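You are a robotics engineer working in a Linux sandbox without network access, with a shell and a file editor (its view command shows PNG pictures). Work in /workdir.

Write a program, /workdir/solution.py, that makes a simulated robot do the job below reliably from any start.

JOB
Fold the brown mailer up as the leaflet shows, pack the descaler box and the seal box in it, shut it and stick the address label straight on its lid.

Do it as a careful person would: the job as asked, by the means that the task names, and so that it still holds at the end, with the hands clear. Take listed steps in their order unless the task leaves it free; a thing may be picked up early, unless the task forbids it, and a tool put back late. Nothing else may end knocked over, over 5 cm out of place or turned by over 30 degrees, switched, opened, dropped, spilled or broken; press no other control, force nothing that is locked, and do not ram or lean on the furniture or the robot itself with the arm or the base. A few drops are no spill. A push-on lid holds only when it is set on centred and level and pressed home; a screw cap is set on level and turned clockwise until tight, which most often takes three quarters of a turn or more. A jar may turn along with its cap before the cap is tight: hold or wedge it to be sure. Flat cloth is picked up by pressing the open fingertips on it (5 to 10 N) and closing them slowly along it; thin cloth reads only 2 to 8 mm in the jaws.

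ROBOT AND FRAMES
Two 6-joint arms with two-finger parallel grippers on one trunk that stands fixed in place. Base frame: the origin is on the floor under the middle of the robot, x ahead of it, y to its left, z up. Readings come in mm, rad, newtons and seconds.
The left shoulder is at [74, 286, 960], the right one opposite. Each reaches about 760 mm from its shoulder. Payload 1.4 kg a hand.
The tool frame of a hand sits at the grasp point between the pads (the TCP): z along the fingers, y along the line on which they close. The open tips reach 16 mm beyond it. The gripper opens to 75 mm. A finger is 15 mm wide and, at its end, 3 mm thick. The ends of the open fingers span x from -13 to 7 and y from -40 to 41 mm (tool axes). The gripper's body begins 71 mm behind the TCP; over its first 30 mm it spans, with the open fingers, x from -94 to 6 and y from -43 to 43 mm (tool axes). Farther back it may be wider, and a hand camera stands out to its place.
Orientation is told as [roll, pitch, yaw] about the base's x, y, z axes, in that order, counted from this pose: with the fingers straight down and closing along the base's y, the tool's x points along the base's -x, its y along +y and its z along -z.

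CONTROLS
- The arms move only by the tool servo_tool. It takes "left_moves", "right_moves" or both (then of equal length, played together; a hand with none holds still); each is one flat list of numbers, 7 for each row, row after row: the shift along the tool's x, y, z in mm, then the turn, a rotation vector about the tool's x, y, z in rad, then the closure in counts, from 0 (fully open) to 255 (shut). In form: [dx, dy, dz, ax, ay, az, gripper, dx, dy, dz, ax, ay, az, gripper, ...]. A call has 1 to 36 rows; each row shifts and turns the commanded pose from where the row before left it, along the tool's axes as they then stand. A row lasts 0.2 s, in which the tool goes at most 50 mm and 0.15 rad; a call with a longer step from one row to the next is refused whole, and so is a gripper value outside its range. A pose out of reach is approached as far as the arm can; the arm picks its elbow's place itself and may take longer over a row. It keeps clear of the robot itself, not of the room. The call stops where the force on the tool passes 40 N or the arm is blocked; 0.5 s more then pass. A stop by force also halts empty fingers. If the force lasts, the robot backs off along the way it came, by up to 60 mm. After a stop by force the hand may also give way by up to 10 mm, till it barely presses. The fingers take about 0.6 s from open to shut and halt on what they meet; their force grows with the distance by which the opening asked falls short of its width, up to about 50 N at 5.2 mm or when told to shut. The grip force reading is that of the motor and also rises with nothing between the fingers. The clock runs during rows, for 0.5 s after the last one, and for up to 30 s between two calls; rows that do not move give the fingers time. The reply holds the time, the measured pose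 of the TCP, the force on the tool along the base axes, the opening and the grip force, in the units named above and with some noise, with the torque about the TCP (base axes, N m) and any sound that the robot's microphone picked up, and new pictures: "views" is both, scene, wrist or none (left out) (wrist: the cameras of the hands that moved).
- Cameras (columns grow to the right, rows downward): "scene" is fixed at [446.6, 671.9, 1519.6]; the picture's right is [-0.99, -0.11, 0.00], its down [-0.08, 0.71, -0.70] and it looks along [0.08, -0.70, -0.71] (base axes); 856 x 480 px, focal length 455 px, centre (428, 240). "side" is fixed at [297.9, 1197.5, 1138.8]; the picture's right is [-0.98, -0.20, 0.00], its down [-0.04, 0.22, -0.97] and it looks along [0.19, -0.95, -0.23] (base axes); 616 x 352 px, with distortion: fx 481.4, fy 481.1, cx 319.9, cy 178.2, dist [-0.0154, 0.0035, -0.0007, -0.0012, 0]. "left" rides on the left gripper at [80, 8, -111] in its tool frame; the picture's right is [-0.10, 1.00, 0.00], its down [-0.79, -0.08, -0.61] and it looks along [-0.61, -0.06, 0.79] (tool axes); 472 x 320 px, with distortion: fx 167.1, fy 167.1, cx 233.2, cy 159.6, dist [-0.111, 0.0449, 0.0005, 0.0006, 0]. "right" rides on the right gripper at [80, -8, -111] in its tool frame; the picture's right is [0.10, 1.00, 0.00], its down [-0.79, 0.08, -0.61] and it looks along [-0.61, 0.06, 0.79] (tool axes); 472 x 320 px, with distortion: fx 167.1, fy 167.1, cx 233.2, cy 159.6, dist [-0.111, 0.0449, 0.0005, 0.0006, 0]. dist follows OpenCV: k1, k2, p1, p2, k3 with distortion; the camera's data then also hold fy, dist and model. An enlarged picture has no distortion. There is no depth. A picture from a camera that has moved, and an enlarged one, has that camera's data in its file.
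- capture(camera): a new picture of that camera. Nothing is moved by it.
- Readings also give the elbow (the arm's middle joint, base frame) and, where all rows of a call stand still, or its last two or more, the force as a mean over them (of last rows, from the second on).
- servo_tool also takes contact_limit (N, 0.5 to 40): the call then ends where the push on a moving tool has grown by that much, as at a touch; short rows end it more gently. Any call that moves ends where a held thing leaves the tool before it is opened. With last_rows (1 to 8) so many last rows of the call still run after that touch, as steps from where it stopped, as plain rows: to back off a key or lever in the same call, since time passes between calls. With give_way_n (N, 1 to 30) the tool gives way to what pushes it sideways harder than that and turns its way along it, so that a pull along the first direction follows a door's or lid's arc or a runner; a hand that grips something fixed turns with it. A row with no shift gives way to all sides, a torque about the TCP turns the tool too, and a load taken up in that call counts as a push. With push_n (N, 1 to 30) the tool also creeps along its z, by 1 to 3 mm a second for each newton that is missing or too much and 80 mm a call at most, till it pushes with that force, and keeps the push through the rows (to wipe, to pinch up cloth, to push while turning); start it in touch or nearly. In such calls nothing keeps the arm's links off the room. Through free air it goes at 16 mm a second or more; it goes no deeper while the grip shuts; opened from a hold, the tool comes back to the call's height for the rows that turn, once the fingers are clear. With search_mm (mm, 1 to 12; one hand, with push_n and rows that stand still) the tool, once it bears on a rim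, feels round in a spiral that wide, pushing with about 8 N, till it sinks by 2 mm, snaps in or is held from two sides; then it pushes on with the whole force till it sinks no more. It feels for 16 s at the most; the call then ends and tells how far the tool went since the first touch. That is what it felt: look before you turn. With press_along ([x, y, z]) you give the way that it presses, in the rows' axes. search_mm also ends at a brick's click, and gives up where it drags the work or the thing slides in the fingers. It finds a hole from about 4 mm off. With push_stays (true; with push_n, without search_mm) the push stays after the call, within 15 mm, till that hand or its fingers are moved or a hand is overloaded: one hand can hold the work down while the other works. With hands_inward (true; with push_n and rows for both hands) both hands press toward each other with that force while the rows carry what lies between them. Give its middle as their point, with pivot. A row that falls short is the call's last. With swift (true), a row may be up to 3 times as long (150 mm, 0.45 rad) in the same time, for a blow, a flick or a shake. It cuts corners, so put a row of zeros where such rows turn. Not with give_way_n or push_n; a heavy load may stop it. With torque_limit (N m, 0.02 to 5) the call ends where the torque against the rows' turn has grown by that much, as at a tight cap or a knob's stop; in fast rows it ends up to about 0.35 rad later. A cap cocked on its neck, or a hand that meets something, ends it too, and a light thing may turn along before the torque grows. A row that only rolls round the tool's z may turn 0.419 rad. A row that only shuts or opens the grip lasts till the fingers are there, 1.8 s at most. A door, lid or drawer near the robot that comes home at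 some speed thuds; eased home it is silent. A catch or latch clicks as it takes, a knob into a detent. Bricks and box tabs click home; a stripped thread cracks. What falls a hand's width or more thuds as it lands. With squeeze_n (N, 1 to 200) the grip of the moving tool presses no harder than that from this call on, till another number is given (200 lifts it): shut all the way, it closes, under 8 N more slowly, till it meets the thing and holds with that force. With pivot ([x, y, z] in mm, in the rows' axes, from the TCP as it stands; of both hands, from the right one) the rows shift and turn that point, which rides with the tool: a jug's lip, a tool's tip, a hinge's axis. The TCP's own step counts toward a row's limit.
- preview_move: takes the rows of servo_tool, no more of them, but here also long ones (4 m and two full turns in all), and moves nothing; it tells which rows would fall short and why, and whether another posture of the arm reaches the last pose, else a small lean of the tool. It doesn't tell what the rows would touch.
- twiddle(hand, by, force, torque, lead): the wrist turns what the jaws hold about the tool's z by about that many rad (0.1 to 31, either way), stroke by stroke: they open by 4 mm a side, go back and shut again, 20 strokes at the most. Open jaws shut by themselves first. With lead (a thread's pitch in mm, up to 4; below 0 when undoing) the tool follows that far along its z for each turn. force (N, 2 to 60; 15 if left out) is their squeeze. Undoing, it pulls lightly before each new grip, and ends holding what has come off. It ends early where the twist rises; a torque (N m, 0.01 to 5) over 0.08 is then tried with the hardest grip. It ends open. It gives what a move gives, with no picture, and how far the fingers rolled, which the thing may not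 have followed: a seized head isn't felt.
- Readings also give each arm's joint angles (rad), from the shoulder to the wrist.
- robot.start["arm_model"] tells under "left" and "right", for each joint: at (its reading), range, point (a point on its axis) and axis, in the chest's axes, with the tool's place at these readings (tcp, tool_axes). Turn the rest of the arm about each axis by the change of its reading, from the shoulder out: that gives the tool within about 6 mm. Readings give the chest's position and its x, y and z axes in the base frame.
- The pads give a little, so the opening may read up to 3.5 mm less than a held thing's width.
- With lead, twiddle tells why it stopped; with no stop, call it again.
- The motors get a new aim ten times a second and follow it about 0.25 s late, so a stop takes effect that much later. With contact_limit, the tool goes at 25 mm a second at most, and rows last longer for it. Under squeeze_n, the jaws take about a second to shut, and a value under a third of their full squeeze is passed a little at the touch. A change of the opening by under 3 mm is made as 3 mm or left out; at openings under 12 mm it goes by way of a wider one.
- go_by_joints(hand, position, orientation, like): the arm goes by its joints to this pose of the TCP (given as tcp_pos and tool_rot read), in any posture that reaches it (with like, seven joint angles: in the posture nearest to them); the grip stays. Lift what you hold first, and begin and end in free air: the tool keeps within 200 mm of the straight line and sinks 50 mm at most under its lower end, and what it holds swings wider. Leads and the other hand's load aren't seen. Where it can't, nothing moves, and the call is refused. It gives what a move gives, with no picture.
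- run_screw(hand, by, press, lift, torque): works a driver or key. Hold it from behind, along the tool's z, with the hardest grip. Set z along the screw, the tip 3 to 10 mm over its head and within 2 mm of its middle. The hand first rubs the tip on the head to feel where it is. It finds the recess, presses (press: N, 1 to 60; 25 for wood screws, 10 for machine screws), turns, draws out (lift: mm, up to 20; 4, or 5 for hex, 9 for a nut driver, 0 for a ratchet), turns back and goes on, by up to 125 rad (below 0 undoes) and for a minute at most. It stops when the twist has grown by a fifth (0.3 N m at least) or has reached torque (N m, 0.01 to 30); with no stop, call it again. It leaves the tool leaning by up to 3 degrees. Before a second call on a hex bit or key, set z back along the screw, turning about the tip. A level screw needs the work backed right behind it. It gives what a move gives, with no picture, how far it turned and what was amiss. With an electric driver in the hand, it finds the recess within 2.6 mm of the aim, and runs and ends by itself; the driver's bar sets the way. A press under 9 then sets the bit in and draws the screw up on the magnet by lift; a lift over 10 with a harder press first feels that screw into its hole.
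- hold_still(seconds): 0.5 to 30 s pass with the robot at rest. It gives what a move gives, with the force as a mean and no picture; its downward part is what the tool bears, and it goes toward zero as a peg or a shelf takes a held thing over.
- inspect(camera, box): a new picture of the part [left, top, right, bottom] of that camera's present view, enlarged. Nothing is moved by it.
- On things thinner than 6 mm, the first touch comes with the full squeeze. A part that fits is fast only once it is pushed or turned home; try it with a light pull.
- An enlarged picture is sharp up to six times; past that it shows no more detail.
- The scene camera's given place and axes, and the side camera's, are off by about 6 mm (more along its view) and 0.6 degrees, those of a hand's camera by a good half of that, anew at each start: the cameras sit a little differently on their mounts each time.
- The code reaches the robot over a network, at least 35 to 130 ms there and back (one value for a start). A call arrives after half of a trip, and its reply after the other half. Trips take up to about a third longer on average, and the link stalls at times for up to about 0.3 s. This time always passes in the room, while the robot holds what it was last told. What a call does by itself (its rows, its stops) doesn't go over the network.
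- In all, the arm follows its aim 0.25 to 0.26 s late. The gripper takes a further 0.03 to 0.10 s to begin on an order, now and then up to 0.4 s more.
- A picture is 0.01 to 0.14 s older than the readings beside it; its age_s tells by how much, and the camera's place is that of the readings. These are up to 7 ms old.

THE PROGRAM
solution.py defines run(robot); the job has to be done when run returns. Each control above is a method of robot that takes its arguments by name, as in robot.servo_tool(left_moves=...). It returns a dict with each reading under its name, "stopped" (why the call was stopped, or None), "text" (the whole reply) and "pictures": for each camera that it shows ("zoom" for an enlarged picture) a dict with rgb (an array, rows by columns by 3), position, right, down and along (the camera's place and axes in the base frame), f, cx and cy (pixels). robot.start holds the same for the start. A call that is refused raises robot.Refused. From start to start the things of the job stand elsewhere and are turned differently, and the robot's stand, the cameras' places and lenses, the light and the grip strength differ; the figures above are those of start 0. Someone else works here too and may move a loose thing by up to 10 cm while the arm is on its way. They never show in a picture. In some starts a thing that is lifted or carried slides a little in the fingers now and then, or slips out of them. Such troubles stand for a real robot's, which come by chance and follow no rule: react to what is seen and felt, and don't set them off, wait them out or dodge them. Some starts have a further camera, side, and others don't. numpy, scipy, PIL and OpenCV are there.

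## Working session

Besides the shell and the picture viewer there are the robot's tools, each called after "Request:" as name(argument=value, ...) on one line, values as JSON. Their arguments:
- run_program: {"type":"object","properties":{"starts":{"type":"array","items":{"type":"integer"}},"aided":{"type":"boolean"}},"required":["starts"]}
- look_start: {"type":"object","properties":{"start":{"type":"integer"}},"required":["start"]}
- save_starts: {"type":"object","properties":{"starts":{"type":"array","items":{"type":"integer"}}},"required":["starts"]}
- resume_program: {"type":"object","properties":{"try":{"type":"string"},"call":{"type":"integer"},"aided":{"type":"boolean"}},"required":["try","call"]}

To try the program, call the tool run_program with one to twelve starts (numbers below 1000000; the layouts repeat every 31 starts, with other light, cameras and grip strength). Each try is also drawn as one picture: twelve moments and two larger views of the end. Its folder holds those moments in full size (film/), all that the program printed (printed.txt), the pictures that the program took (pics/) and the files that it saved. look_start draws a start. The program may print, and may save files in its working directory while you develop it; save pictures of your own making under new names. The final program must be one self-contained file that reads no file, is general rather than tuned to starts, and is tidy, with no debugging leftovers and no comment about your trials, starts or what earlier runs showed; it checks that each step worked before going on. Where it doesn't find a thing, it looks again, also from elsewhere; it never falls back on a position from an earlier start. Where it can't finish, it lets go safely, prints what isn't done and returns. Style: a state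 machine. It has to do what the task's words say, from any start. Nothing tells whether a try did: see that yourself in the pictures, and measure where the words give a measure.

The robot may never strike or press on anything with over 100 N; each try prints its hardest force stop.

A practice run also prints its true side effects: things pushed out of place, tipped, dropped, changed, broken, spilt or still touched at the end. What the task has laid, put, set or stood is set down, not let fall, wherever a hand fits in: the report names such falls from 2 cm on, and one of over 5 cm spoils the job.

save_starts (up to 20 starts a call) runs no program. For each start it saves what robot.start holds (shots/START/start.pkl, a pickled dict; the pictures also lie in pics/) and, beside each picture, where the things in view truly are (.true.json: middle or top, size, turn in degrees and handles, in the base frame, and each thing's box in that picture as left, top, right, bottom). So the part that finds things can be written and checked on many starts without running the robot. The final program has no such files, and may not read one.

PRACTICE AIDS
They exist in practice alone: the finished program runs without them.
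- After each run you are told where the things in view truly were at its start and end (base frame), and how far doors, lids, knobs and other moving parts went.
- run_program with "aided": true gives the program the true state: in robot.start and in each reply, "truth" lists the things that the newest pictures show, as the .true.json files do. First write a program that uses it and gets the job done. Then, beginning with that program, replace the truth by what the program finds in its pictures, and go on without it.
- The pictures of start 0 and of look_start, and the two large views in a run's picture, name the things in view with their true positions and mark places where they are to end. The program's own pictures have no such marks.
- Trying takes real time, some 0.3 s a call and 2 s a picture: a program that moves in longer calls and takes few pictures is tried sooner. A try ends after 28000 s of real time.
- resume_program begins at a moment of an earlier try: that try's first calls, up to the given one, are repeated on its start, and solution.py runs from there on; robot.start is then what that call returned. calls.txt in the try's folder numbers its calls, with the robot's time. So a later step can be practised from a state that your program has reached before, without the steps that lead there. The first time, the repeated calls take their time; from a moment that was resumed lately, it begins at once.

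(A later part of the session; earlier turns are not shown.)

```bash
cd /workdir; cat src/job.py
```

```text
from skills import *

# ---------------------------------------------------------------- the job

TURNING_SPOT = vec(395, 280, TABLE)
WALL_SPOT = Frame(410, 235, 10)
HOLD_DOWN = 18.0
EAR_KNOTS = (-36, 40, 100, 150)
EAR_STROKES = {  # where a right ear is touched; at each knot, the fingers' lean along u and v and where their flat side faces
    "back": ((141, 96), ((-54, 20, 276), (-47, 25, 268), (-46, 42, 233), (-54, 55, 214))),
    "front": ((136, -98), ((-46, 3, 249), (-46, 12, 249), (-46, 45, 249), (-62, 30, 249))),
}
ROLL = (  # the inner and the outer fingertip, and the force, each outward and upward
    ((180, 88), (207, 72), (0, 0)), ((150, 105), (187, 77), (-1, 0)), ((105, 120), (150, 73), (-1.5, 0)),
    ((63, 108), (116, 55), (-2, -1.5)), ((45, 85), (99, 40), (-2, -3)), ((42, 64), (99, 38), (-1, -2.5)),
    ((48, 40), (99, 30), (-1, -2)), ((54, 20), (99, 20), (-1, -2)), ((56, 8), (99, 9), (-1, -2)))


class Job(Skills):
    def find_blank(self):
        self.park("left", "right")
        place, score = find_blank(self.eyes.scene_view().camera)
        if score < 0.45:
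            raise Trouble("the flat mailer was not found")
        self.mailer = Mailer(place)

    def slide_blank(self, target):
        self.pin("left", self.mailer.place(0, 0, CARD), tool_axes(-Z, -X), force=6)
        self.drag("left", target)
        self.lift_off("left")

    def turn_blank(self, yaw, spot, way):
        """The right hand pins the middle of the floor and the left one pushes a spot of the blank's edge round it."""
        hands, place = self.hands, self.mailer.place
        outward = unit((place.origin - SHOULDER["right"]) * [1, 1, 0])
        self.pin("right", place(0, 0, CARD), tool_axes(1.1 * outward - Z, np.cross(outward, Z)), force=6)

        def on_edge(frame, off=0.0, force=0.0):
            point, push = frame(spot - off * way), frame.axes @ way
            away = (point - SHOULDER["left"]) * [1, 1, 0]
            axes = tool_axes(unit(away) * np.clip((np.linalg.norm(away) - 380) / 350, 0, 1) - Z, -away)
            goal = touching(point, axes, -Z, force=3)
            return goal.shifted(-push * (push @ axes @ (touching(point, axes, push).at - goal.at)), force=goal.force + force * push)

        self.pin("left", on_edge(place, 10).point, on_edge(place, 10).axes, force=3)
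        frames = [Frame(*place.origin[:2], angle) for angle in np.linspace(place.yaw, yaw, 2 + int(abs(yaw - place.yaw) / 8))]
        hands.move(speed=80, left=[on_edge(frame, force=3) for frame in frames])
        hands.settle("left", pressed=[Z], within=3)
        self.show("turned", "left", "right")
        self.lift_off("left")
        self.lift_off("right")
        self.mailer.place = frames[-1]

    def place_blank(self):
        if self.mailer.place.yaw < -60:
            self.turn_blank(-48, vec(-205, 57, 0), -V)
            self.look(drift=20)
        self.turn_blank(WALL_SPOT.yaw, vec(83, 265, 0), -U)
        self.look(drift=20)
        self.park("right")
        self.slide_blank(WALL_SPOT.origin)
        self.look(drift=20)

    def wall_pusher(self, panel, across, radius, lean, gap=0.0):
        """The goals in which a fingertip pushes a wall over; its lean and its distance from the crease go by the angle."""
        def pushing(angle, force=0.0, off=0.0):
            spot = across, PANELS[panel][2][1] * (HALF_DEPTH + radius(angle))
            goal = self.pushing(panel, spot, self.mailer.place.axes @ lean(angle), angle, gap, off, -Z if gap else None)
            return goal.but(force=force * unit(goal.force)) if force else goal

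        return pushing

    def crush(self, wall, degrees, **forces):
        """Presses a folded-over wall down till the left fingertip shows that it has come to an angle."""
        arm, (_, hinge, outward, _) = self.hands["left"], PANELS[wall]
        for share in (0.55, 0.8, 0.95) + (1,) * 12:
            try:
                self.hands.press(dwell=2, **{**forces, "left": share * forces["left"]})
            except Trouble:
                forces["left"] = 0.9 * forces["left"]
            tip = self.mailer.place.local(arm.point(arm.goal.at)) - vec(*hinge, CARD)
            angle = np.degrees(np.arctan2(tip[2], tip @ outward))
            self.show(f"press {share} {tip.round()} {angle:.0f}", *forces)
            if angle > degrees - 2:
                return
        raise Trouble(f"the {wall} wall's crease did not give")

    def raise_back_wall(self):
        hands, place = self.hands, self.mailer.place
        self.swing("left", Goal(place(0, FLAP_EDGE, 90), place.axes @ leaning(0, -5, -U), OPEN))
        self.pin("right", place(0, 2, CARD), place.axes @ leaning(36, 28, -U), force=11)
        hands.move(right=hands["right"].goal.but(force=place.axes @ vec(0, 1.5, -11)))
        self.scoop("left", "back", (0, FLAP_EDGE), place.axes @ leaning(0, -5, -U), 44, 4.5, curl=0.04)
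        self.mailer.angles.update(lid=12)
        self.look({"flap": 10, "lid": 15, "back": 5})
        place = self.mailer.place

        def wedge(radius, degrees, askew, lean, force=(0, 0, 0)):
            along, up = polar(degrees)
            return Goal(place(0, HALF_DEPTH + radius * along, radius * up), place.axes @ about(Z, askew) @ leaning(0, -lean, -U), force=place.axes @ force)

        hands.move(left=[wedge(280, 30, 20, 20), wedge(265, 6, 25, 42), wedge(255, 2, 25, 45), wedge(205, 3, 22, 50),
                         wedge(185, 20, 18, 52), wedge(165, 48, 10, 55)])
        hands.move(speed=100, left=[wedge(110, 38, 5, 58), wedge(82, 12, 0, 58)])
        hands.settle("left", within=2)
        hands.move(speed=60, left=[wedge(70, 3, 0, 58, (0, 0, -1)), wedge(50, 3, 0, 58, (0, -2, -1))])
        pushing = self.wall_pusher("back", 0, lambda angle: np.interp(angle, (100, 130), (52, 60)),
                                   lambda angle: leaning(0, -np.interp(angle, (110, 135, 150), (58, 46, 22)), -U))
        for angle, force in ((20, 4), (45, 4), (75, 4), (100, 5), (120, 7), (135, 9)):
            hands.track("left", [pushing(angle, force)])
            self.show(f"push {angle}", "left")
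        hands.press(left=place.axes @ vec(0, -2.5, -9))
        self.lift_off("right", place.axes @ vec(-20, -130, 70))
        self.park("right")
        self.show("unpinned", "left")
        hands.move(left=hands["left"].goal.but(axes=pushing(150).axes))
        self.crush("back", 163, left=place.axes @ vec(0, -7.5, -30))
        hands.move(speed=100, left=[pushing(150, 10), pushing(135, 3)] + [pushing(angle, off=2) for angle in (115, 90, 70)])
        self.lift_off("left", place.axes @ vec(0, 75, 0))
        self.mailer.angles.update({"back": 88, "lid": -15, "left back ear": -30, "right back ear": -30})
        self.mailer.place = place.moved(*-15 * place.axes[:2, 1], 0)
        self.look({"back": 15, "lid": 20, "flap": 10, "left back ear": 20, "right back ear": 20}, 15)

    def raise_front_wall(self):
        hands, place = self.hands, self.mailer.place
        axes, flap = place.axes, self.mailer.poses()["flap"][0]
        grip = self.mailer.gripping("flap", (0, 268), 0.5 * U, 50)
        self.swing("left", grip.shifted(75 * flap[:, 1]))
        hands.settle("left", within=2)
        hands.move(left=grip)
        self.close_on("left", grip, squeeze=25)
        shift = vec(0, 295 - place.origin[1], 0)
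        self.mailer.place = place = place.moved(*shift[:2], 0)
        down = grip.shifted(shift, gap=0)
        hands.move(speed=80, left=[grip.shifted(10 * Z, gap=0), down.turned(place(-120, 0, 0), about(axes[:, 1], -10)).shifted(6 * Z)])
        hands.settle("left", within=3)
        self.show("lifted", "left")

        def wedge(v):
            return touching(place(-24, v, 1), axes @ leaning(8, 58, -U), -Z, OPEN)

        self.swing("right", wedge(-145).shifted(70 * Z))
        hands.move(right=wedge(-142).shifted(2 * Z))
        hands.settle("right", within=2)
        hands.move(speed=60, right=wedge(-102).but(force=axes @ vec(0, 1, -1)))
        self.show("under", "right")
        hands.move(speed=60, left=down)
        hands["left"].holding = False
        hands.move(dwell=3, left=down.but(gap=50))
        hands.move(left=down.shifted(70 * flap[:, 1], gap=50))
        self.look({"front": 10, "back": 5, "lid": 5}, 15)
        place = self.mailer.place
        self.pin("left", place(28, 13, CARD), place.axes @ leaning(0, 4, -U), force=18, above=150)
        self.show("pinned", "left", "right")

        lifting = self.wall_pusher("front", -24, lambda angle: 50, lambda angle: leaning(np.interp(angle, (40, 120), (8, 32)), 58, -U), OPEN)
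        for angle in (25, 45, 65, 85, 102):
            hands.track("right", [lifting(angle, 3.6 + angle / 60)])
            self.show(f"lift {angle}", "right")
        pushing = self.wall_pusher("front", -24, lambda angle: 53,
                                   lambda angle: leaning(np.interp(angle, (40, 120), (8, 32)), np.interp(angle, (70, 130), (58, 45)), -U))
        back = -45 * pushing(50).axes[:, 2]
        hands["right"].trim = np.zeros(6)
        hands.move(right=[lifting(75, 2), lifting(50, off=3), lifting(50, off=3).shifted(back)])
        hands.move(dwell=2, right=pushing(50, off=3).shifted(back))
        hands.move(right=pushing(50, off=6))
        hands.settle("right", within=2)
        self.show("again", "right")
        for angle, force in ((70, 2), (90, 4), (110, 5.5), (130, 6.5), (140, 9)):
            hands.track("right", [pushing(angle, force)])
            self.show(f"push {angle}", "right")
        hands.press(right=place.axes @ vec(0, 2, -9))
        self.lift_off("left", 60 * Z)
        pressing = self.wall_pusher("front", 40, lambda angle: 57, lambda angle: leaning(0, 0, -U))
        hands.move(left=pressing(137, off=10))
        hands.settle("left", within=1.5)
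        hands.move(speed=60, left=pressing(139).but(force=-5 * Z))
        self.crush("front", 158, left=place.axes @ vec(0, 5, -25), right=place.axes @ vec(0, 2, -9))
        hands.move(speed=100, left=[pressing(150, 6), pressing(135, off=10)], right=[pushing(150), pushing(136).but(force=place.axes @ vec(0, 1, -5))])
        hands.move(left=pressing(135, off=10).shifted(120 * Z + 30 * place.axes[:, 1]))
        hands.move(speed=80, right=[pushing(angle, off=2) for angle in (130, 110, 90, 75)])
        self.lift_off("right", place.axes @ vec(-20, -30, 90))
        self.mailer.angles.update({"front": 85, "left front ear": -10, "right front ear": -10})
        self.look({"front": 15, "back": 10, "lid": 10, "left front ear": 15, "right front ear": 15}, 15)

    def close_on(self, side, goal, least=1.2, squeeze=40):
        self.hands.move(dwell=5, options={"squeeze_n": squeeze}, **{side: goal.but(gap=0)})
        if self.hands[side].gap < least:
            raise Trouble(f"the {side} hand closed on nothing")
        self.hands[side].holding = True

    def grip_wall(self, side, panel, spot, skew):
        """Takes a standing wall between the fingers, which come down along it."""
        hands, goal = self.hands, self.mailer.gripping(panel, spot, skew, 36)
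        up = self.mailer.poses()[panel][0] @ PANELS[panel][2]
        self.swing(side, goal.shifted(85 * up))
        hands.move(speed=100, **{side: goal.shifted(48 * up)})
        hands.settle(side, within=1.5)
        hands.move(speed=80, **{side: goal})
        hands.settle(side, within=1.5)
        self.close_on(side, goal)

    def bend(self, side, panel, degrees):
        """Folds the panel that a hand holds to an angle."""
        goal, (_, hinge, outward, _) = self.hands[side].goal, PANELS[panel]
        centre, crease = self.mailer.point(panel, *hinge), self.mailer.poses()[panel][0] @ np.cross(outward, Z)
        self.hands.move(speed=60, **{side: [goal.turned(centre, about(crease, (degrees - self.mailer.angles[panel]) * t)) for t in (0.5, 1)]})
        self.mailer.angles[panel] = degrees

    def carry(self, side, target, lift=5.0, helped=False):
        """The hand that holds the mailer lifts it a little and sets it down in another place; the other may go along."""
        hands, place = self.hands, self.mailer.place
        goals = {side: hands[side].goal.but(force=(0, 0, 0))}
        if helped:
            goals[OTHER[side]] = hands[OTHER[side]].goal
        shift, turn = target.origin - place.origin, target.yaw - place.yaw
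        places = [place.moved(*shift[:2] * t, turn * t).raised(lift) for t in np.linspace(0, 1, 2 + int(abs(turn) / 15))]
        self.mailer.place = target
        hands.move(speed=100, turn=30, **{hand: [goal.carried(place, there) for there in places] for hand, goal in goals.items()})
        hands.settle(side, within=1.5)
        goals[side] = goals[side].but(force=-HOLD_DOWN * Z)
        hands.move(speed=40, **{hand: goal.carried(place, target) for hand, goal in goals.items()})
        self.show("set down", side)

    def fold_ear(self, side, wall, most=150):
        """Sweeps an ear round with the closed fingertips, so far that it springs back to about square."""
        hands, s, ear = self.hands, SIGN[side], f"{side} {wall} ear"
        (u, v), leans = EAR_STROKES[wall]

        def pushing(angle, off=0.0):
            along_u, along_v, facing = (np.interp(angle, EAR_KNOTS, values) for values in zip(*leans))
            axes = self.mailer.place.axes @ leaning(s * along_u, along_v, vec(*polar(facing), 0) * [s, 1, 1])
            return self.pushing(ear, (s * u, v - (angle - 60) / 20 * (wall == "back")), axes, angle, off=off)

        self.follow()
        start = self.mailer.angles[ear]
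        ready = pushing(start, 14)
        self.swing(side, ready.shifted(-70 * ready.axes[:, 2] + 15 * Z))
        hands.move(speed=100, **{side: ready.shifted(-35 * ready.axes[:, 2])})
        hands.settle(side, within=2)
        hands.move(speed=100, **{side: ready})
        self.show("ready", side)
        for angles in np.array_split(np.linspace(start, most, 14), 5):
            self.follow()
            hands.move(speed=70, **{side: [pushing(angle) for angle in angles]})
            hands[side].correct(gain=0.5)
            self.show(f"ear {angles[-1]:.0f}", side)
        hands.settle(side, within=1.5, tries=2)
        self.show("most", side)
        hands.move(speed=80, **{side: [pushing(angle, 2) for angle in (most - 15, 105, 85)]})
        self.lift_off(side, -70 * hands[side].goal.axes[:, 2])
        self.mailer.angles[ear] = 0.54 * most

    def raise_side(self, side, target=None):
        """Scoops up a side's inner wall, grips it, and draws the outer wall up by it while the mailer slides to the target."""
        hands, holder, s = self.hands, OTHER[side], SIGN[side]
        self.follow()
        down, place, skew, inner = hands[holder].goal, self.mailer.place, 0.65 * V, f"{side} inner"

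        def folded(outer, rolled):
            return self.mailer.folded({f"{side} outer": outer, f"{side} rim": rolled / 2, inner: rolled / 2})

        outward, axes = s * place.axes[:, 0], folded(8, 54).gripping(inner, (0, 0), skew).axes

        def on_edge(angle, gap, off=0.0):
< truncated lines 266-274 >
...ied(place, lifted, force=Z)})
        hands.settle(side, within=2)
        self.show("beside", side, holder)
        hands.move(speed=40, **{side: [on_edge(0, 60), on_edge(14, 60)]})
        self.show("on edge", side, holder)
        hands.move(speed=60, **{side: on_edge(30, 60), holder: down})
        for angle, gap in ((30, 60), (45, 50), (60, 40), (68, 30)):
            hands.track(side, [on_edge(angle, gap)])
            self.show(f"scooped {angle}", side, holder)

        def pulling(outer, rolled, gap=0.0, force=0.0):
            state = folded(outer, rolled)
            return state.gripping(inner, (214 * s, -8), skew, gap).but(force=force * state.poses()[f"{side} outer"][0][:, 2])

        self.follow()
        hands.track(side, [pulling(5, 57, 26)])
        hands.settle(side, within=2)
        self.show("round", side)
        self.close_on(side, pulling(5, 57))
        self.show("gripped", side)
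        hands[side].trim = np.zeros(6)
        hands.move(speed=60, **{side: [pulling(20, 48, force=1.5), pulling(35, 38, force=2)]})
        self.show("pulled", side, holder)
        if target:
            self.carry(holder, target, helped=True)
            self.show("carried", side, holder)
        for outer, rolled in ((55, 25), (75, 12), (88, 2), (96, -4)):
            self.follow()
            hands.move(speed=60, **{side: pulling(outer, rolled, force=1.5 + outer / 60)})
            turn = folded(outer, rolled).poses()[f"{side} outer"][0]
            hands[side].correct([turn[:, 0], turn[:, 1]], gain=0.6)
            self.show(f"outer {outer}", side, holder)
        hands[side].trim = np.zeros(6)
        hands.move(speed=80, **{side: [pulling(75, 12, force=1), pulling(55, 25)]})
        hands[side].holding = False
        hands.move(dwell=2, **{side: pulling(55, 25, 40)})
        hands.move(**{side: pulling(55, 25, 40).shifted(50 * Z)})
        self.mailer = folded(48, 22)

    def straddling(self, side, inner, outer, force=(0, 0)):
        """The goal with the fingers across a side wall; each tip, and the force, is given outward and upward."""
        s, place = SIGN[side], self.mailer.place
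        span = np.subtract(outer, inner)
        axes = place.axes @ about(V, s * np.degrees(np.arctan2(-span[1], span[0]))) @ leaning(0, 33, -V)
        gap = np.linalg.norm(span)
        at = TIP - Y * gap / 2 * np.sign(axes[:, 1] @ place.axes[:, 0] * s)
        return Goal(place(s * inner[0], 4, inner[1]), axes, gap, at, place.axes @ vec(s * force[0], 0, force[1]))

    def roll_side(self, side):
        """One finger holds the outer wall up while the other rolls the inner wall over and down; a pinch drives its tabs home."""
        hands, outward = self.hands, SIGN[side] * self.mailer.place.axes[:, 0]
        hands.heard = ""
        start = self.straddling(side, (205, 80), (232, 67))
        self.swing(side, start.shifted(60 * Z))
        hands.move(**{side: start})
        hands.settle(side, within=2)
        for inner, outer, force in ROLL:
            hands.track(side, [self.straddling(side, inner, outer, force)], pressed=[outward] if outer[0] < 100 else ())
            self.show(f"roll {inner}", side)
        hands.settle(side, pressed=[outward], within=1.5, tries=2)
        self.show("low", side)
        for inner in (65, 74, 82):
            hands.move(speed=40, dwell=1, options={"squeeze_n": 30}, **{side: self.straddling(side, (inner, 8), (99, 8 + (99 - inner) / 20), (-1, -1))})
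            self.show(f"close {inner}", side)
        hands.move(dwell=5, **{side: self.straddling(side, (94, 8), (95, 8.03)).but(gap=0)})
        self.show("pinched", side, OTHER[side])
        place, tip = self.mailer.place, hands[side].point()
        self.mailer.place = place.moved(*(place.local(tip)[0] - SIGN[side] * 95.3) * place.axes[:2, 0], 0)
        self.note_hold(*self.held[:2])
        self.seat_tabs(side)
        self.mailer.angles.update({f"{side} {part}": 90 for part in ("outer", "rim", "inner", "front ear", "back ear")})

    def seat_tabs(self, side):
        """The palm presses on the rim, and the fingertips pinch the wall's foot and ease off, till the tabs click into their slots."""
        hands, place = self.hands, self.mailer.place
        seat = Goal(place(SIGN[side] * 94.5, 28, 10), place.axes @ leaning(0, 45, -V), 15)
        hands.move(dwell=2, **{side: hands[side].goal.but(gap=15, force=(0, 0, 0))})
        hands.move(speed=60, **{side: seat.shifted(10 * Z)})
        hands.settle(side, within=1.5, tries=2)
        self.show("over", side)
        for force in (6, 10, 14):
            for gap in (15, 0, 13):
                hands.move(speed=60, dwell=5, options={"squeeze_n": 15}, **{side: seat.but(gap=gap, force=-force * Z)})
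                self.show(f"palm {force} {gap} {place.local(hands[side].point()).round()}", side)
                if hands.heard.count("click") >= 2:
                    return self.let_go(side, 30, 60 * Z)
        raise Trouble(f"the {side} tabs did not click")

    def hold_side(self, side):
        """Takes a rolled wall between the fingers and presses it on the table."""
        hands, place, s = self.hands, self.mailer.place, SIGN[side]
        grip = Goal(place(s * 95, -10, 25), place.axes @ leaning(0, 36, -V), 34)
        hands.move(dwell=2, **{side: grip.shifted(58 * Z)})
        hands.settle(side, within=1.5)
        hands.move(speed=80, **{side: grip})
        hands.settle(side, within=1.5)
        self.close_on(side, grip)
        self.note_hold(side, vec(s * 95, 0, 0))

    def let_go(self, side, gap=36, way=70 * Z):
        arm = self.hands[side]
        free = Goal(*arm.pose(), 0, np.zeros(3))
        arm.trim, arm.holding = np.zeros(6), False
        self.hands.move(speed=80, **{side: free})
        self.hands.move(dwell=2, **{side: free.but(gap=gap)})
        self.hands.move(**{side: free.shifted(way, gap=gap)})

    def crease(self, side, holding, states, rest):
        """Takes a free panel between the fingers, bends it through the states, and lets it go where it rests."""
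        hands, grip = self.hands, holding(self.mailer, 0.0).but(gap=40, force=(0, 0, 0))
        self.swing(side, grip.shifted(-75 * grip.axes[:, 2]))
        hands.move(**{side: grip.shifted(-40 * grip.axes[:, 2])})
        hands.settle(side, within=2)
        hands.move(speed=80, **{side: grip})
        hands.settle(side, within=2, tries=2)
        self.close_on(side, grip)
        self.show("gripped", side)
        for share, state in enumerate(states, 1):
            hands.track(side, [holding(self.mailer.folded(state), share / len(states))])
            self.show(f"bend {list(state.values())}", side, OTHER[side])
        hands[side].trim = np.zeros(6)
        half = {name: (rest[name] + states[-1][name]) / 2 for name in rest}
        hands.move(speed=80, **{side: [holding(self.mailer.folded(state), share).but(force=(0, 0, 0)) for state, share in ((half, 0.8), (rest, 0.6))]})
        self.mailer.angles.update(rest)
        self.let_go(side, 34, -70 * hands[side].goal.axes[:, 2])

    def crease_wing(self, side):
        s, wing = SIGN[side], f"{side} wing"

        def holding(state, share):
            return state.gripping(wing, (s * 131, 207), -0.7 * V, flat_side=-V)

        self.follow()
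        self.crease(side, holding, [{wing: angle} for angle in (30, 60, 88, 110)], {wing: 55})

    def pinch(self, side, panel, spot, slope, give=0.0, most=168.0):
        """One finger sweeps a creased wing or flap over while the other goes behind the lid; closing folds it nearly flat.
        The lid is allowed to give way by so many degrees."""
        hands, s, start, upright = self.hands, SIGN[side], self.mailer.angles[panel], self.mailer.angles["lid"]
        _, hinge, outward, _ = PANELS[panel]
        radius = np.subtract(spot, hinge) @ outward[:2]

        def pinching(angle, off=0.0):
            self.mailer.angles["lid"] = upright + give * np.interp(angle - start, (0, 14, 28), (0, 0.65, 1))
            lid = self.mailer.poses()["lid"][0]
            gap = radius * polar(max(angle, 90))[1] + np.interp(angle, (105, 145, most), (16, 3, 0))
            goal = self.pushing(panel, spot, lid @ tool_axes(-s * U - slope * V, s * U), angle, gap, off, lid[:, 2])
            return goal.but(force=np.interp(angle, (start, 110, 125, most), (0, 1.2, 1.2, 0.4)) * np.linalg.norm(goal.force) * lid @ -outward)

        self.follow()
        ready = pinching(start, 14)
        self.swing(side, ready.shifted(-70 * ready.axes[:, 2]))
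        hands.move(**{side: ready.shifted(-30 * ready.axes[:, 2])})
        hands.settle(side, within=2)
        hands.move(speed=80, **{side: [ready, pinching(start)]})
        for angle in (start + 14, start + 28, 98, 112, 126, 140, 154):
            self.follow()
            hands.track(side, [pinching(angle)])
            self.show(f"sweep {angle:.0f}", side, OTHER[side])
        self.follow()
        hands.move(dwell=3, **{side: pinching(most)})
        self.show(f"pinched {hands[side].gap}", side, OTHER[side])
        hands[side].trim = np.zeros(6)
        clear = pinching(most).held_at(np.zeros(3)).shifted(26 * self.mailer.poses()["lid"][0][:, 2], gap=OPEN, force=(0, 0, 0))
        hands.move(speed=80, **{side: [pinching(145), pinching(125), clear]})
        hands.move(**{side: clear.shifted(-110 * tool_axes(clear.axes[:, 2] * [1, 1, give == 0], Z)[:, 2])})
        self.mailer.angles.update({panel: 0.54 * most, "lid": upright})

    def pinch_wing(self, side):
        self.pinch(side, f"{side} wing", (SIGN[side] * (WING_HINGE + 42), 207), 0.58)

    def pinch_flap(self, side):
        self.pinch(side, "flap", (SIGN[side] * 22, FLAP_HINGE + 42), 0.6, give=16)

    def lean_lid(self):
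        """The underside of the fingers bears on the lid's top edge and draws it forward, so that the wings enter."""
        hands, place = self.hands, self.mailer.place

        def bearing(angle, off=0.0):
            state, axes = self.mailer.folded({"lid": angle}), place.axes @ leaning(0, max(48, angle), -V)
            lid = state.poses()["lid"][0]
            return Goal(state.point("lid", 0, FLAP_HINGE + 1.5, 0) - off * axes[:, 0], axes, 40, vec(7, 0, -2),
                        0 * Z if off else 1.3 * lid[:, 2] - 2.5 * lid[:, 1])

        start = self.mailer.angles["lid"]
        self.swing("left", bearing(start, 50))
        hands.move(left=bearing(start, 12))
        hands.settle("left", within=2)
        for angles in np.array_split(np.linspace(start, 56, 12), 4):
            hands.move(speed=60, left=[bearing(angle) for angle in angles])
            self.show(f"lean {angles[-1]:.0f}", "left")
        hands.move(speed=80, left=[bearing(45).but(force=(0, 0, 0)), bearing(30, 5), bearing(25, 50)])
        self.mailer.angles["lid"] = 30

    def tuck_lid(self):
        """With the right hand behind the box, one left finger folds the flap in while the other leads the lid down."""
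        hands, place = self.hands, self.mailer.place
        self.pin("right", place(32, HALF_DEPTH + 13, 0), place.axes @ leaning(-40, -4, vec(*polar(278), 0)), force=10)
        self.show("backstop", "right")

        def straddling(lid, flap, lean, slack=0.0, back=0.0, down=0.0, off=0.0):
            state, axes = self.mailer.folded({"lid": lid, "flap": flap}), place.axes @ about(U, lean) @ leaning(18, 0, -U)
            backward = np.sign(axes[:, 1] @ place.axes[:, 1])
            spot, inward = state.point("flap", 22, FLAP_HINGE + 45, -off), state.poses()["lid"][0][:, 2]
            gap = min(OPEN, slack + backward * (state.point("lid", 0, FLAP_HINGE, 0) - spot) @ inward / (axes[:, 1] @ inward))
            return Goal(spot, axes, gap, TIP + vec(7, -backward * gap / 2, 0), place.axes @ vec(0, back, -down))

        def pressing(lid, lean, gap, force):
            state, axes = self.mailer.folded({"lid": lid}), place.axes @ about(U, lean) @ leaning(18, 0, -U)
            return Goal(state.point("lid", 22, FLAP_HINGE - 42, 0), axes, gap, TIP + vec(7, gap / 2 * np.sign(axes[:, 1] @ place.axes[:, 1]), 0), -force * Z)

        lid, flap = self.mailer.angles["lid"], self.mailer.angles["flap"]
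        ready = straddling(lid, flap, 8, OPEN, off=8)
        self.swing("left", ready.shifted(40 * Z))
        hands.move(left=ready)
        hands.settle("left", within=2)
        for state in ((lid + 9, flap + 10, 4, OPEN, 0.3, 0.7), (42, 78, 0, 20, 1.3, 1.6), (46, 92, 3, 10, 2.2, 2), (48, 106, 10, 5, 3, 2), (50, 118, 18, 3, 3.4, 1.8),
                      (58, 118, 26, 2, 3.2, 1.8), (66, 116, 33, 2, 3, 1.8)):
            hands.track("left", [straddling(*state)], speed=40)
            self.show(f"tuck {state[0]:.0f} {state[1]:.0f}", "left", "right")
        self.snap(half=130)
        hands.heard = ""
        for state in ((69, 15, 52, 2), (72, 10, OPEN, 2), (82, 10, OPEN, 2.5), (90, 10, OPEN, 3), (90, 10, OPEN, 6), (90, 10, OPEN, 10)):
            hands.move(speed=40, dwell=1, left=pressing(*state))
            self.show(f"pressed {state}", "left")
        self.lift_off("left", 110 * Z)
        self.lift_off("right")
        self.mailer.angles.update(lid=90, flap=90)

    def crease_flap(self, side):
        def holding(state, share):
            goal = state.gripping("flap", (0, 288), -SIGN[side] * np.tan(np.radians(62 - 10 * share)) * U)
            return goal.but(force=-2 * state.poses()["lid"][0][:, 2])

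        self.follow()
        states = [{"lid": lid, "flap": flap} for lid, flap in ((-18, 35), (-32, 70), (-40, 96), (-44, 116))]
        self.crease(side, holding, states, {"lid": -15, "flap": 55})

    def form_tray(self):
        self.lift_off("left", 30 * Z)
        self.park("right")
        self.grip_wall("left", "front", (-62, -101), 0.43 * U)
        self.bend("left", "front", 90)
        self.note_hold("left", vec(-62, -61.5, 0))
        self.mark("G")
        self.carry("left", Frame(385, 285, -86))
        self.look({"back": 5, "lid": 5}, 8)
        self.fold_ear("right", "back")
        self.fold_ear("right", "front")
        self.mark("E")
        self.carry("left", Frame(400, 335, -86))
        self.look({}, 8)
        self.raise_side("right", Frame(395, 238, -78))
        self.look({"right outer": 10, "right rim": 10, "back": 5}, 8)
        self.mark("H")
        self.roll_side("right")
        self.mark("R")
        self.look({"lid": 5}, 8)
        self.hold_side("right")
        self.let_go("left", way=self.mailer.place.axes @ vec(-35, 0, 70))
        self.carry("right", Frame(410, 225, -84))
        self.look({"left front ear": 15, "left back ear": 15, "back": 5, "lid": 5}, 8)
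        self.mark("G2")
        self.fold_ear("left", "back")
        self.fold_ear("left", "front")
        self.mark("E2")
        self.raise_side("left")
        self.look({"left outer": 10, "left rim": 10, "back": 5}, 8)
        self.mark("H2")
        self.roll_side("left")
        self.lift_off("left", 100 * Z)
        self.park("left")
        self.look({"lid": 5}, 8)
        self.mark("P")
```

```bash
cd /workdir; sed -n 258,280p src/job.py; cat src/cameras.py src/seeing.py
```

```text
        down, place, skew, inner = hands[holder].goal, self.mailer.place, 0.65 * V, f"{side} inner"

        def folded(outer, rolled):
            return self.mailer.folded({f"{side} outer": outer, f"{side} rim": rolled / 2, inner: rolled / 2})

        outward, axes = s * place.axes[:, 0], folded(8, 54).gripping(inner, (0, 0), skew).axes

        def on_edge(angle, gap, off=0.0):
            along, up = polar(angle)
            force = min(1.6, angle / 15) * (along * Z - up * outward) - 1.5 * along * (along * outward + up * Z)
            return Goal(place(s * (164 + (66 + off) * along), -8, 14 - 4 * up + 66 * up), axes, gap,
                        vec(0, np.sign(axes[:, 1] @ outward) * gap / 2, 6), 0 * Z if off else force)

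        self.swing(side, on_edge(0, 60, 14).shifted(60 * Z))
        rolled = self.mailer.angles[f"{holder} outer"] > 45
        lifted = place.raised(8, vec(-s * (HALF_WIDTH if rolled else SIDE_EDGE), 0, 0), about(V, -(2.2 if rolled else 1.5) * s))
        hands.move(speed=80, **{side: on_edge(0, 60, 14), holder: down.carried(place, lifted, force=Z)})
        hands.settle(side, within=2)
        self.show("beside", side, holder)
        hands.move(speed=40, **{side: [on_edge(0, 60), on_edge(14, 60)]})
        self.show("on edge", side, holder)
        hands.move(speed=60, **{side: on_edge(30, 60), holder: down})
        for angle, gap in ((30, 60), (45, 50), (60, 40), (68, 30)):
from arms import *
from mailer import *

# ---------------------------------------------------------------- cameras


class Camera:
    """A picture and the place from which it was taken."""

    def __init__(self, picture):
        self.image = picture["rgb"].astype(np.float32)
        self.position = vec(*picture["position"])
        u, _, vt = np.linalg.svd(np.array([picture["right"], picture["down"], picture["along"]], float).T)
        self.axes = u @ vt
        self.focal = vec(picture["f"], picture.get("fy", picture["f"]))
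        self.centre = vec(picture["cx"], picture["cy"]) - 0.5
        self.lens = np.zeros(5) if picture.get("dist") is None else vec(*picture["dist"])

    def placed(self, position, axes):
        other = object.__new__(Camera)
        vars(other).update(vars(self), position=position, axes=axes)
        return other

    def moved(self, change, pivot):
        turn = rotation(change[3:])
        return self.placed(pivot + turn @ (self.position - pivot) + change[:3], turn @ self.axes)

    def project(self, points):
        local = (points - self.position) @ self.axes
        depth = np.maximum(local[..., 2], 1e-3)
        x, y = local[..., 0] / depth, local[..., 1] / depth
        k1, k2, p1, p2, _ = self.lens
        r = np.minimum(x * x + y * y, 9)
        k = 1 + k1 * r + k2 * r * r
        return np.stack([x * k + 2 * p1 * x * y + p2 * (r + 2 * x * x),
                         y * k + p1 * (r + 2 * y * y) + 2 * p2 * x * y], -1) * self.focal + self.centre

    def shows(self, pixels, border=3):
        return ((pixels > border) & (pixels < vec(*self.image.shape[1::-1]) - 1 - border)).all(-1)

    def normals(self, points, ways):
        """Pixels of edge points, and the picture's direction to the right of the way along the edge."""
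        pixels = self.project(points)
        normals = (self.project(points + 0.1 * ways) - pixels)[:, ::-1] * [-1, 1]
        return pixels, normals / (np.linalg.norm(normals, axis=1, keepdims=True) + 1e-9)

    def warmth(self):
        return self.image[..., 0] - self.image[..., 2]

    def card(self):
        """How much each pixel looks like brown card: about 1 on card, 0 on the table and on dark things."""
        red, green, blue = cv2.GaussianBlur(self.image, (0, 0), 1).transpose(2, 0, 1)
        tint = (red - blue) / (red + green + blue + 30)
        browns = tint[(tint > 0.1) & (tint < 0.25)]
        level = np.percentile(browns, 70) if browns.size > 300 else 0.16
        return np.clip((tint - level + 0.1) / 0.05, 0, 1)

    def dark(self, grow=3):
        value = cv2.GaussianBlur(self.image.max(2), (0, 0), 1)
        return cv2.dilate(np.uint8(value < 0.42 * np.percentile(value, 85)), np.ones((2 * grow + 1,) * 2)) > 0


def sample(image, pixels):
    return map_coordinates(image, [pixels[..., 1], pixels[..., 0]], order=1, mode="nearest")


def find_edges(image, pixels, normals, reach):
    """Along each normal, the place where the image falls most steeply, and how steeply."""
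    steps = np.arange(-reach - 2, reach + 2.01, 0.5)
    line = pixels[:, None] + steps[:, None] * normals[:, None]
    beside = (normals[:, ::-1] * [1, -1])[:, None]
    fall = -2 * gaussian_filter1d(sum(sample(image, line + k * beside) for k in (-1, 0, 1)) / 3, 1.6, axis=1, order=1)
    best, rows = 4 + np.argmax(fall[:, 4:-4], 1), np.arange(len(pixels))
    a, b, c = (fall[rows, best + k] for k in (-1, 0, 1))
    offsets = steps[best] + 0.5 * np.clip(0.5 * (a - c) / np.minimum(a - 2 * b + c, -1e-6), -1, 1)
    return pixels + offsets[:, None] * normals, b


def fit_camera(camera, image, points, ways, pivot, spread, reaches, hidden):
    """The change of the camera's pose that lays known edges on those in the image, its covariance, and the share found."""
    change = np.zeros(6)
    for reach in reaches:
        pixels, normals = camera.moved(change, pivot).normals(points, ways)
        seen = camera.shows(pixels) & (sample(hidden, pixels) == 0)
        if seen.sum() < 40:
            return None
        edges, fall = find_edges(image, pixels[seen], normals[seen], reach)
        clear = fall > 0.3 * np.percentile(fall, 75)
        used, edges, normals = points[seen][clear], edges[clear], normals[seen][clear]

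        def misfit(x):
            return np.r_[((camera.moved(x, pivot).project(used) - edges) * normals).sum(1), 0.3 * x / spread]

        fit = least_squares(misfit, change, loss="cauchy", f_scale=max(0.3, reach / 6), x_scale=spread)
        change = fit.x
    return change, 0.25 * np.linalg.inv(fit.jac.T @ fit.jac), (abs(fit.fun[:-6]) < 0.6).sum() / seen.sum()


def on_table(camera, image, left, far, size, step, height=TABLE):
    """The image as seen from above: rows run toward the robot from x = far, columns to its right from y = left."""
    rows, columns = np.mgrid[:size[0], :size[1]]
    pixels = camera.project(np.stack([far - rows * step, left - columns * step, np.full(size, height)], -1)).astype(np.float32)
    return cv2.remap(image, pixels[..., 0], pixels[..., 1], cv2.INTER_LINEAR)


def find_blank(camera):
    """Where the flat blank lies, and how well its shape matches (about 1 at best)."""
    step, left, far, half = 5.0, 1050.0, 1150.0, 66
    card = on_table(camera, camera.card(), left, far, (280, 340), step)
    best = (-1, None)
    for yaw in range(-180, 180, 3):
        shape = np.zeros((2 * half + 1,) * 2, np.float32)
        for *_, corners in PANELS.values():
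            flat = np.array(corners) @ about(Z, yaw)[:2, :2].T
            cv2.fillPoly(shape, [np.int32(np.round(half - flat[:, ::-1] / step))], 1)
        ring = cv2.dilate(shape, np.ones((9, 9))) - shape
        _, score, _, (column, row) = cv2.minMaxLoc(cv2.matchTemplate(card, shape / shape.sum() - ring / ring.sum(), cv2.TM_CCORR))
        if score > best[0]:
            best = score, Frame(far - (row + half) * step, left - (column + half) * step, yaw)
    score, place = best
    points, ways = blank_outline()
    for reach in (5, 3, 2):
        pixels, normals = camera.normals(place(points), ways @ place.axes.T)
        edges, fall = find_edges(camera.warmth(), pixels, normals, reach)
        clear = camera.shows(pixels) & (fall > 0.3 * np.percentile(fall, 75))
        place = place.moved(*least_squares(lambda x: ((camera.project(place.moved(*x)(points)) - edges) * normals).sum(1)[clear],
                                           np.zeros(3), loss="soft_l1").x)
    return place, score


# ---------------------------------------------------------------- calibration against the flat blank

CAMERA_PLACE = {"left": vec(80.3, 7.8, -111.6), "right": vec(80.3, -7.8, -110.5)}
CAMERA_AXES = {side: np.array([[0.0973 * s, 0.9953, 0], [-0.7871, 0.0769 * s, -0.6121], [-0.6092, 0.0596 * s, 0.7908]]).T
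               for side, s in SIGN.items()}
FINGER_INSIDE = [(3, 37.5, 14.5), (-4, 37.5, 15.1), (-13, 37.5, 7.1), (-22, 37.5, -5.2), (-33, 37.5, -23.2), (-44, 37.5, -39.6)]
FINGER_OUTSIDE = [(7, 54.0, -38), (7, 48.4, -25), (7, 43.4, -12), (7, 41.9, -3), (7, 40.5, 5), (7, 38.8, 13)]
ERROR_SPREAD = vec(0.025, 0.015, 0.015, 0.04, 0.04, 0.04, 10, 2, 3, 0.008, 0.008, 0.6, 0.6, 0.8, 0.004, 0.004, 0.004)


def in_hand(camera, side, mount):
    """A hand's camera in the axes of its tool."""
    return camera.placed(CAMERA_PLACE[side], CAMERA_AXES[side]).moved(mount, TIP)


def joints_of_picture(arm, camera):
    axes = camera.axes @ CAMERA_AXES[arm.side].T
    return arm.bent(arm_joints(arm.side, camera.position - axes @ CAMERA_PLACE[arm.side], axes))


def true_camera(arm, camera, joints, errors):
    position, axes = arm.pose_at(joints, errors)
    local = in_hand(camera, arm.side, errors[11:])
    return camera.placed(position + axes @ local.position, axes @ local.axes)


def hand_mask(camera, gap):
    """The pixels that a hand hides from its own camera, which is given in the tool's axes."""
    mask = np.zeros(camera.image.shape[:2], np.uint8)
    parts = [[(x, y, z) for x in (-94, 8) for y in (-46, 46) for z in (-101, -62)],
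             [(x, y, z) for x in (-72, -14) for y in (-30, 30) for z in (-135, -100)]]
    for s in (-1, 1):
        parts.append([(x, s * (gap / 2 + y), z) for x, z, thick in ((7, 16, 3), (-7, 16, 3), (7, -55, 27), (-60, -40, 20), (7, -75, 27))
                      for y in (0, thick)])
    for part in parts:
        cv2.fillConvexPoly(mask, cv2.convexHull(np.int32(camera.project(np.array(part, float)).round())), 1)
    return cv2.dilate(mask, np.ones((7, 7)))


def fit_mount(side, camera):
    """How the camera sits on its hand, from the outline of the open fingers."""
    points, ways = [], []
    for line in map(np.array, (FINGER_INSIDE, FINGER_OUTSIDE)):
        for outline in (line[::-1], line * [1, -1, 1]):
            for a, b in zip(outline, outline[1:]):
                points += [a + (b - a) * t for t in (0.125, 0.375, 0.625, 0.875)]
                ways += [unit(b - a)] * 4
    fit = fit_camera(in_hand(camera, side, np.zeros(6)), -camera.image.mean(2), np.array(points), -np.array(ways), TIP,
                     vec(3, 3, 4, 0.006, 0.006, 0.006), (9, 6, 4, 2, 2), np.zeros(camera.image.shape[:2], np.uint8))
    return fit[0] if fit and fit[2] > 0.7 else None


def locate_camera(camera, place, hidden, pivot):
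    """Where a hand's camera truly is, from the flat blank in its picture: that pose and its covariance."""
    points, ways = blank_outline()
    points, ways = place(points), ways @ place.axes.T
    card, hidden = cv2.GaussianBlur(camera.card(), (0, 0), 2), np.uint8(hidden | camera.dark())
    best = (-np.inf, None)
    for pan in np.radians(np.arange(-9, 9.1, 1.5)):
        for tilt in np.radians(np.arange(-9, 9.1, 1.5)):
            trial = camera.placed(camera.position, camera.axes @ rotation([tilt, pan, 0]))
            pixels, normals = trial.normals(points, ways)
            seen = camera.shows(pixels) & (sample(hidden, pixels) == 0)
            score = (sample(card, pixels - 5 * normals) - sample(card, pixels + 5 * normals))[seen].sum()
            best = max(best, (score, trial), key=lambda pair: pair[0])
    fit = fit_camera(best[1], camera.warmth(), points, ways, pivot, vec(10, 10, 10, 0.05, 0.05, 0.05), (12, 8, 5, 3, 2), hidden)
    return (best[1].moved(fit[0], pivot), fit[1]) if fit and fit[2] > 0.6 else None


def fit_arms(hands, sightings, mounts, place):
    """Sets the arms' errors so that they explain the sightings, each a camera's pose in the blank's axes.
    Returns where the blank then lies, and what remains unexplained of each sighting in mm."""
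    slack = np.diag(vec(0.5, 0.5, 0.5, 0.002, 0.002, 0.002) ** 2)
    weights = [np.linalg.inv(np.linalg.cholesky(covariance + slack)) for *_, covariance in sightings]
    expected = np.concatenate([np.r_[np.zeros(11), mounts[side]] for side in mounts] + [np.zeros(3)])
    spread = np.r_[np.tile(ERROR_SPREAD, len(mounts)), 100, 100, 10]

    def misses(x):
        errors, blank = dict(zip(mounts, x[:-3].reshape(-1, 17))), place.moved(*x[-3:])
        for side, joints, pivot, seen, _ in sightings:
            model = true_camera(hands[side], seen, joints, errors[side])
            turn = blank.axes.T @ model.axes @ seen.axes.T
            shift = blank.local(model.position) + turn @ (pivot - seen.position) - pivot
            yield np.r_[blank.axes @ shift, blank.axes @ rotation_vector(turn)]

    start = np.concatenate([np.r_[hands[side].errors[:11], mounts[side]] for side in mounts] + [np.zeros(3)])
    x = least_squares(lambda x: np.concatenate([w @ miss for w, miss in zip(weights, misses(x))] + [(x - expected) / spread]),
                      start, x_scale=spread, loss="soft_l1", f_scale=2.5, ftol=1e-4).x
    for side, errors in zip(mounts, x[:-3].reshape(-1, 17)):
        hands[side].errors = errors
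    return place.moved(*x[-3:]), np.array([np.linalg.norm(miss[:3]) for miss in misses(x)])
from cameras import *

# ---------------------------------------------------------------- seeing the folded mailer


def panel_edges(step=4.0):
    """For each panel, points round the edge of both its faces, and the way along the edge at each."""
    edges = {}
    for name, (*_, corners) in PANELS.items():
        points, ways = [], []
        for a, b in zip(corners, corners[1:] + corners[:1]):
            a, b = vec(*a, 0), vec(*b, 0)
            count = max(1, int(np.linalg.norm(b - a) / step))
            points += [a + (b - a) * (i + 0.5) / count for i in range(count)]
            ways += [unit(b - a)] * count
        edges[name] = np.vstack([points, points + CARD * Z]), np.vstack([ways, ways])
    return edges


def panel_rings():
    """Each panel's outline, with enough points on it to bend in a wide lens."""
    return {name: np.array([vec(*a, CARD / 2) + vec(*np.subtract(b, a), 0) * t
                            for a, b in zip(corners, corners[1:] + corners[:1]) for t in (0, 0.25, 0.5, 0.75)])
            for name, (*_, corners) in PANELS.items()}


def panel_grids(step=14.0):
    """Points spread over each panel."""
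    grid = np.mgrid[-240:240:step, -130:310:step].reshape(2, -1).T
    return {name: np.vstack([RINGS[name]] + [vec(*p, CARD / 2) for p in grid if cv2.pointPolygonTest(np.float32(corners), p, False) > 0])
            for name, (*_, corners) in PANELS.items()}


EDGES, RINGS = panel_edges(), panel_rings()
GRIDS = panel_grids()


class Mailer:
    """Where the mailer lies and how far each of its creases is folded, in degrees."""

    def __init__(self, place, angles=()):
        self.place, self.angles = place, {**dict.fromkeys(PANELS, 0.0), **dict(angles)}

    def changed(self, change, names):
        return Mailer(self.place.moved(*change[:3]), {**self.angles, **{n: self.angles[n] + d for n, d in zip(names, change[3:])}})

    def folded(self, angles, place=None):
        return Mailer(place or self.place, {**self.angles, **angles})

    def gripping(self, panel, spot, skew, gap=0.0, flat_side=None):
        """The goal with a spot of a panel between the pads. The fingers point toward its crease and along skew;
        unless told otherwise, their flat side faces away from skew."""
        turn, shift = self.poses()[panel]
        axes = tool_axes(skew - PANELS[panel][2], -skew if flat_side is None else flat_side)
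        return Goal(turn @ vec(*spot, CARD / 2) + shift, turn @ axes, gap, np.zeros(3))

    def poses(self):
        return {name: (self.place.axes @ turn, self.place(shift)) for name, (turn, shift) in panel_poses(self.angles).items()}

    def point(self, panel, u, v, w=CARD / 2):
        turn, shift = self.poses()[panel]
        return turn @ vec(u, v, w) + shift

    def edges(self):
        poses = self.poses()
        return (np.vstack([EDGES[name][0] @ turn.T + shift for name, (turn, shift) in poses.items()]),
                np.vstack([EDGES[name][1] @ turn.T for name, (turn, _) in poses.items()]))

    def spheres(self):
        points = np.vstack([GRIDS[name] @ turn.T + shift for name, (turn, shift) in self.poses().items()])
        return np.c_[points, np.full(len(points), 3.0)]

    def silhouette(self, camera, scale=1.0, faces=(0,)):
        mask = np.zeros([int(n * scale) for n in camera.image.shape[:2]], np.uint8)
        for name, (turn, shift) in self.poses().items():
            for w in faces:
                pixels = (camera.project((RINGS[name] + w * Z) @ turn.T + shift) + 0.5) * scale - 0.5
                cv2.fillPoly(mask, [np.int32(np.clip(pixels, -4000, 4000) * 16)], 1, shift=4)
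        return mask


class View:
    """A camera in its true place, and which of its pixels the robot hides."""

    def __init__(self, camera, hidden):
        self.camera, self.hidden, self.warmth = camera, np.uint8(hidden), camera.warmth()
        self.scale = 200 / camera.image.shape[1]
        size = [int(n * self.scale) for n in camera.image.shape[1::-1]]
        self.votes = cv2.resize((camera.card() - 0.5) * (hidden == 0), size, interpolation=cv2.INTER_AREA)

    def agreement(self, mailer):
        return float((self.votes * mailer.silhouette(self.camera, self.scale)).sum())


def search_mailer(views, mailer, doubts, drift):
    """Moves the mailer and its doubtful creases, step by smaller step, till its silhouette covers the card best."""
    names = list(doubts)
    spread = vec(drift, drift, drift / 2.5, *doubts.values())
    change = np.zeros(len(spread))

    def merit(x):
        return sum(view.agreement(mailer.changed(x, names)) for view in views) - 2 * ((x / spread) ** 2).sum()

    best = merit(change)
    for size in (1, 0.5, 0.25, 0.25, 0.12):
        for k in range(len(spread)):
            for trial in [change + np.eye(len(spread))[k] * spread[k] * size * t for t in (-2, -1, -0.5, 0.5, 1, 2)]:
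                score = merit(trial)
                if score > best:
                    best, change = score, trial
    return change, spread


def fit_mailer(views, mailer, doubts, drift=8.0):
    """The mailer as the views show it, the share of its outline found, and how sure each doubtful crease now is."""
    names = list(doubts)
    change, spread = search_mailer(views, mailer, doubts, drift)
    for reach in (6, 4, 3, 2):
        guess, found, expected = mailer.changed(change, names), [], 0
        points, ways = guess.edges()
        for view in views:
            cover = guess.silhouette(view.camera, 2.0, (-CARD / 2, CARD / 2))
            pixels, normals = view.camera.normals(points, ways)
            normals *= np.where(sample(cover, 2 * (pixels + 3 * normals) + 0.5) > 0, -1, 1)[:, None]
            covered = [sample(cover, 2 * (pixels + k * normals) + 0.5) > 0 for k in (-3, 0.9, 2, 4)]
            seen = covered[0] & ~np.any(covered[1:], 0) & view.camera.shows(pixels) & (sample(view.hidden, pixels) == 0)
            if seen.sum() > 10:
                edges, fall = find_edges(view.warmth, pixels[seen], normals[seen], reach)
                clear = fall > 0.2 * np.percentile(fall, 75)
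                found.append((view.camera, np.flatnonzero(seen)[clear], edges[clear], normals[seen][clear]))
                expected += seen.sum()
        if not found:
            return mailer, 0.0, doubts

        def misfit(x):
            points = mailer.changed(x, names).edges()[0]
            return np.concatenate([((camera.project(points[used]) - edges) * normals).sum(1)
                                   for camera, used, edges, normals in found] + [x / spread])

        fit = least_squares(misfit, change, loss="cauchy", f_scale=max(0.7, reach / 4), x_scale=spread, ftol=1e-4)
        change = fit.x
    sure = 2 * np.sqrt(np.diag(np.linalg.pinv(fit.jac.T @ fit.jac)))[3:]
    return mailer.changed(change, names), (abs(fit.fun[:-len(spread)]) < 1.5).sum() / expected, dict(zip(names, sure))


class Eyes:
    """Takes pictures and puts their cameras in their true places."""

    def __init__(self, hands):
        self.hands, self.robot = hands, hands.robot
        self.scene = Camera(self.robot.start["pictures"]["scene"])
        self.scene_error = np.zeros(6), self.scene.position

    def picture(self, name):
        return Camera(self.robot.capture(camera=name)["pictures"][name])

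    def share_hidden(self, spheres):
        """How much of the table the spheres hide from the scene camera."""
        rays = np.mgrid[220:700:30, -400:500:30, TABLE:TABLE + 1].reshape(3, -1).T - self.scene.position
        rays /= np.linalg.norm(rays, axis=1, keepdims=True)
        centres = spheres[:, :3] - self.scene.position
        return ((centres**2).sum(1) - (rays @ centres.T) ** 2 < (spheres[:, 3] + 15) ** 2).any(1).mean()

    def robot_mask(self, camera, sides):
        mask = np.zeros(camera.image.shape[:2], np.uint8)
        for arm in (self.hands[side] for side in sides):
            for sphere in arm_spheres(arm.side, arm.joints + arm.errors[:6], arm.gap):
                centre = sphere[:3] + arm.errors[6:9]
                depth = (centre - camera.position) @ camera.axes[:, 2]
                if depth > 1.5 * sphere[3]:
                    radius = (sphere[3] + 5) / depth * camera.focal[0] + 2
                    cv2.circle(mask, [int(v) for v in camera.project(centre)], int(radius), 1, -1)
        return mask

    def hand_view(self, side):
        arm, camera = self.hands[side], self.picture(side)
        true = true_camera(arm, camera, joints_of_picture(arm, camera), arm.errors)
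        hidden = hand_mask(in_hand(camera, side, arm.errors[11:]), arm.gap) | self.robot_mask(true, set(SIGN) - {side})
        return View(true, hidden | camera.dark(2))

    def scene_view(self, centre=None, half=300.0):
        if centre is None:
            camera = self.picture("scene")
        else:
            given = self.scene.moved(*self.scene_error)
            pixels = given.project(centre + half * np.array([X, -X, Y, -Y, 0.8 * Z]))
            size = vec(*self.scene.image.shape[1::-1])
            box = np.r_[np.clip(pixels.min(0), 0, size - 40), np.clip(pixels.max(0), 40, size)]
            camera = Camera(self.robot.inspect(camera="scene", box=[int(v) for v in box])["pictures"]["zoom"])
        camera = camera.moved(*self.scene_error)
        return View(camera, self.robot_mask(camera, SIGN) | camera.dark(2))
```

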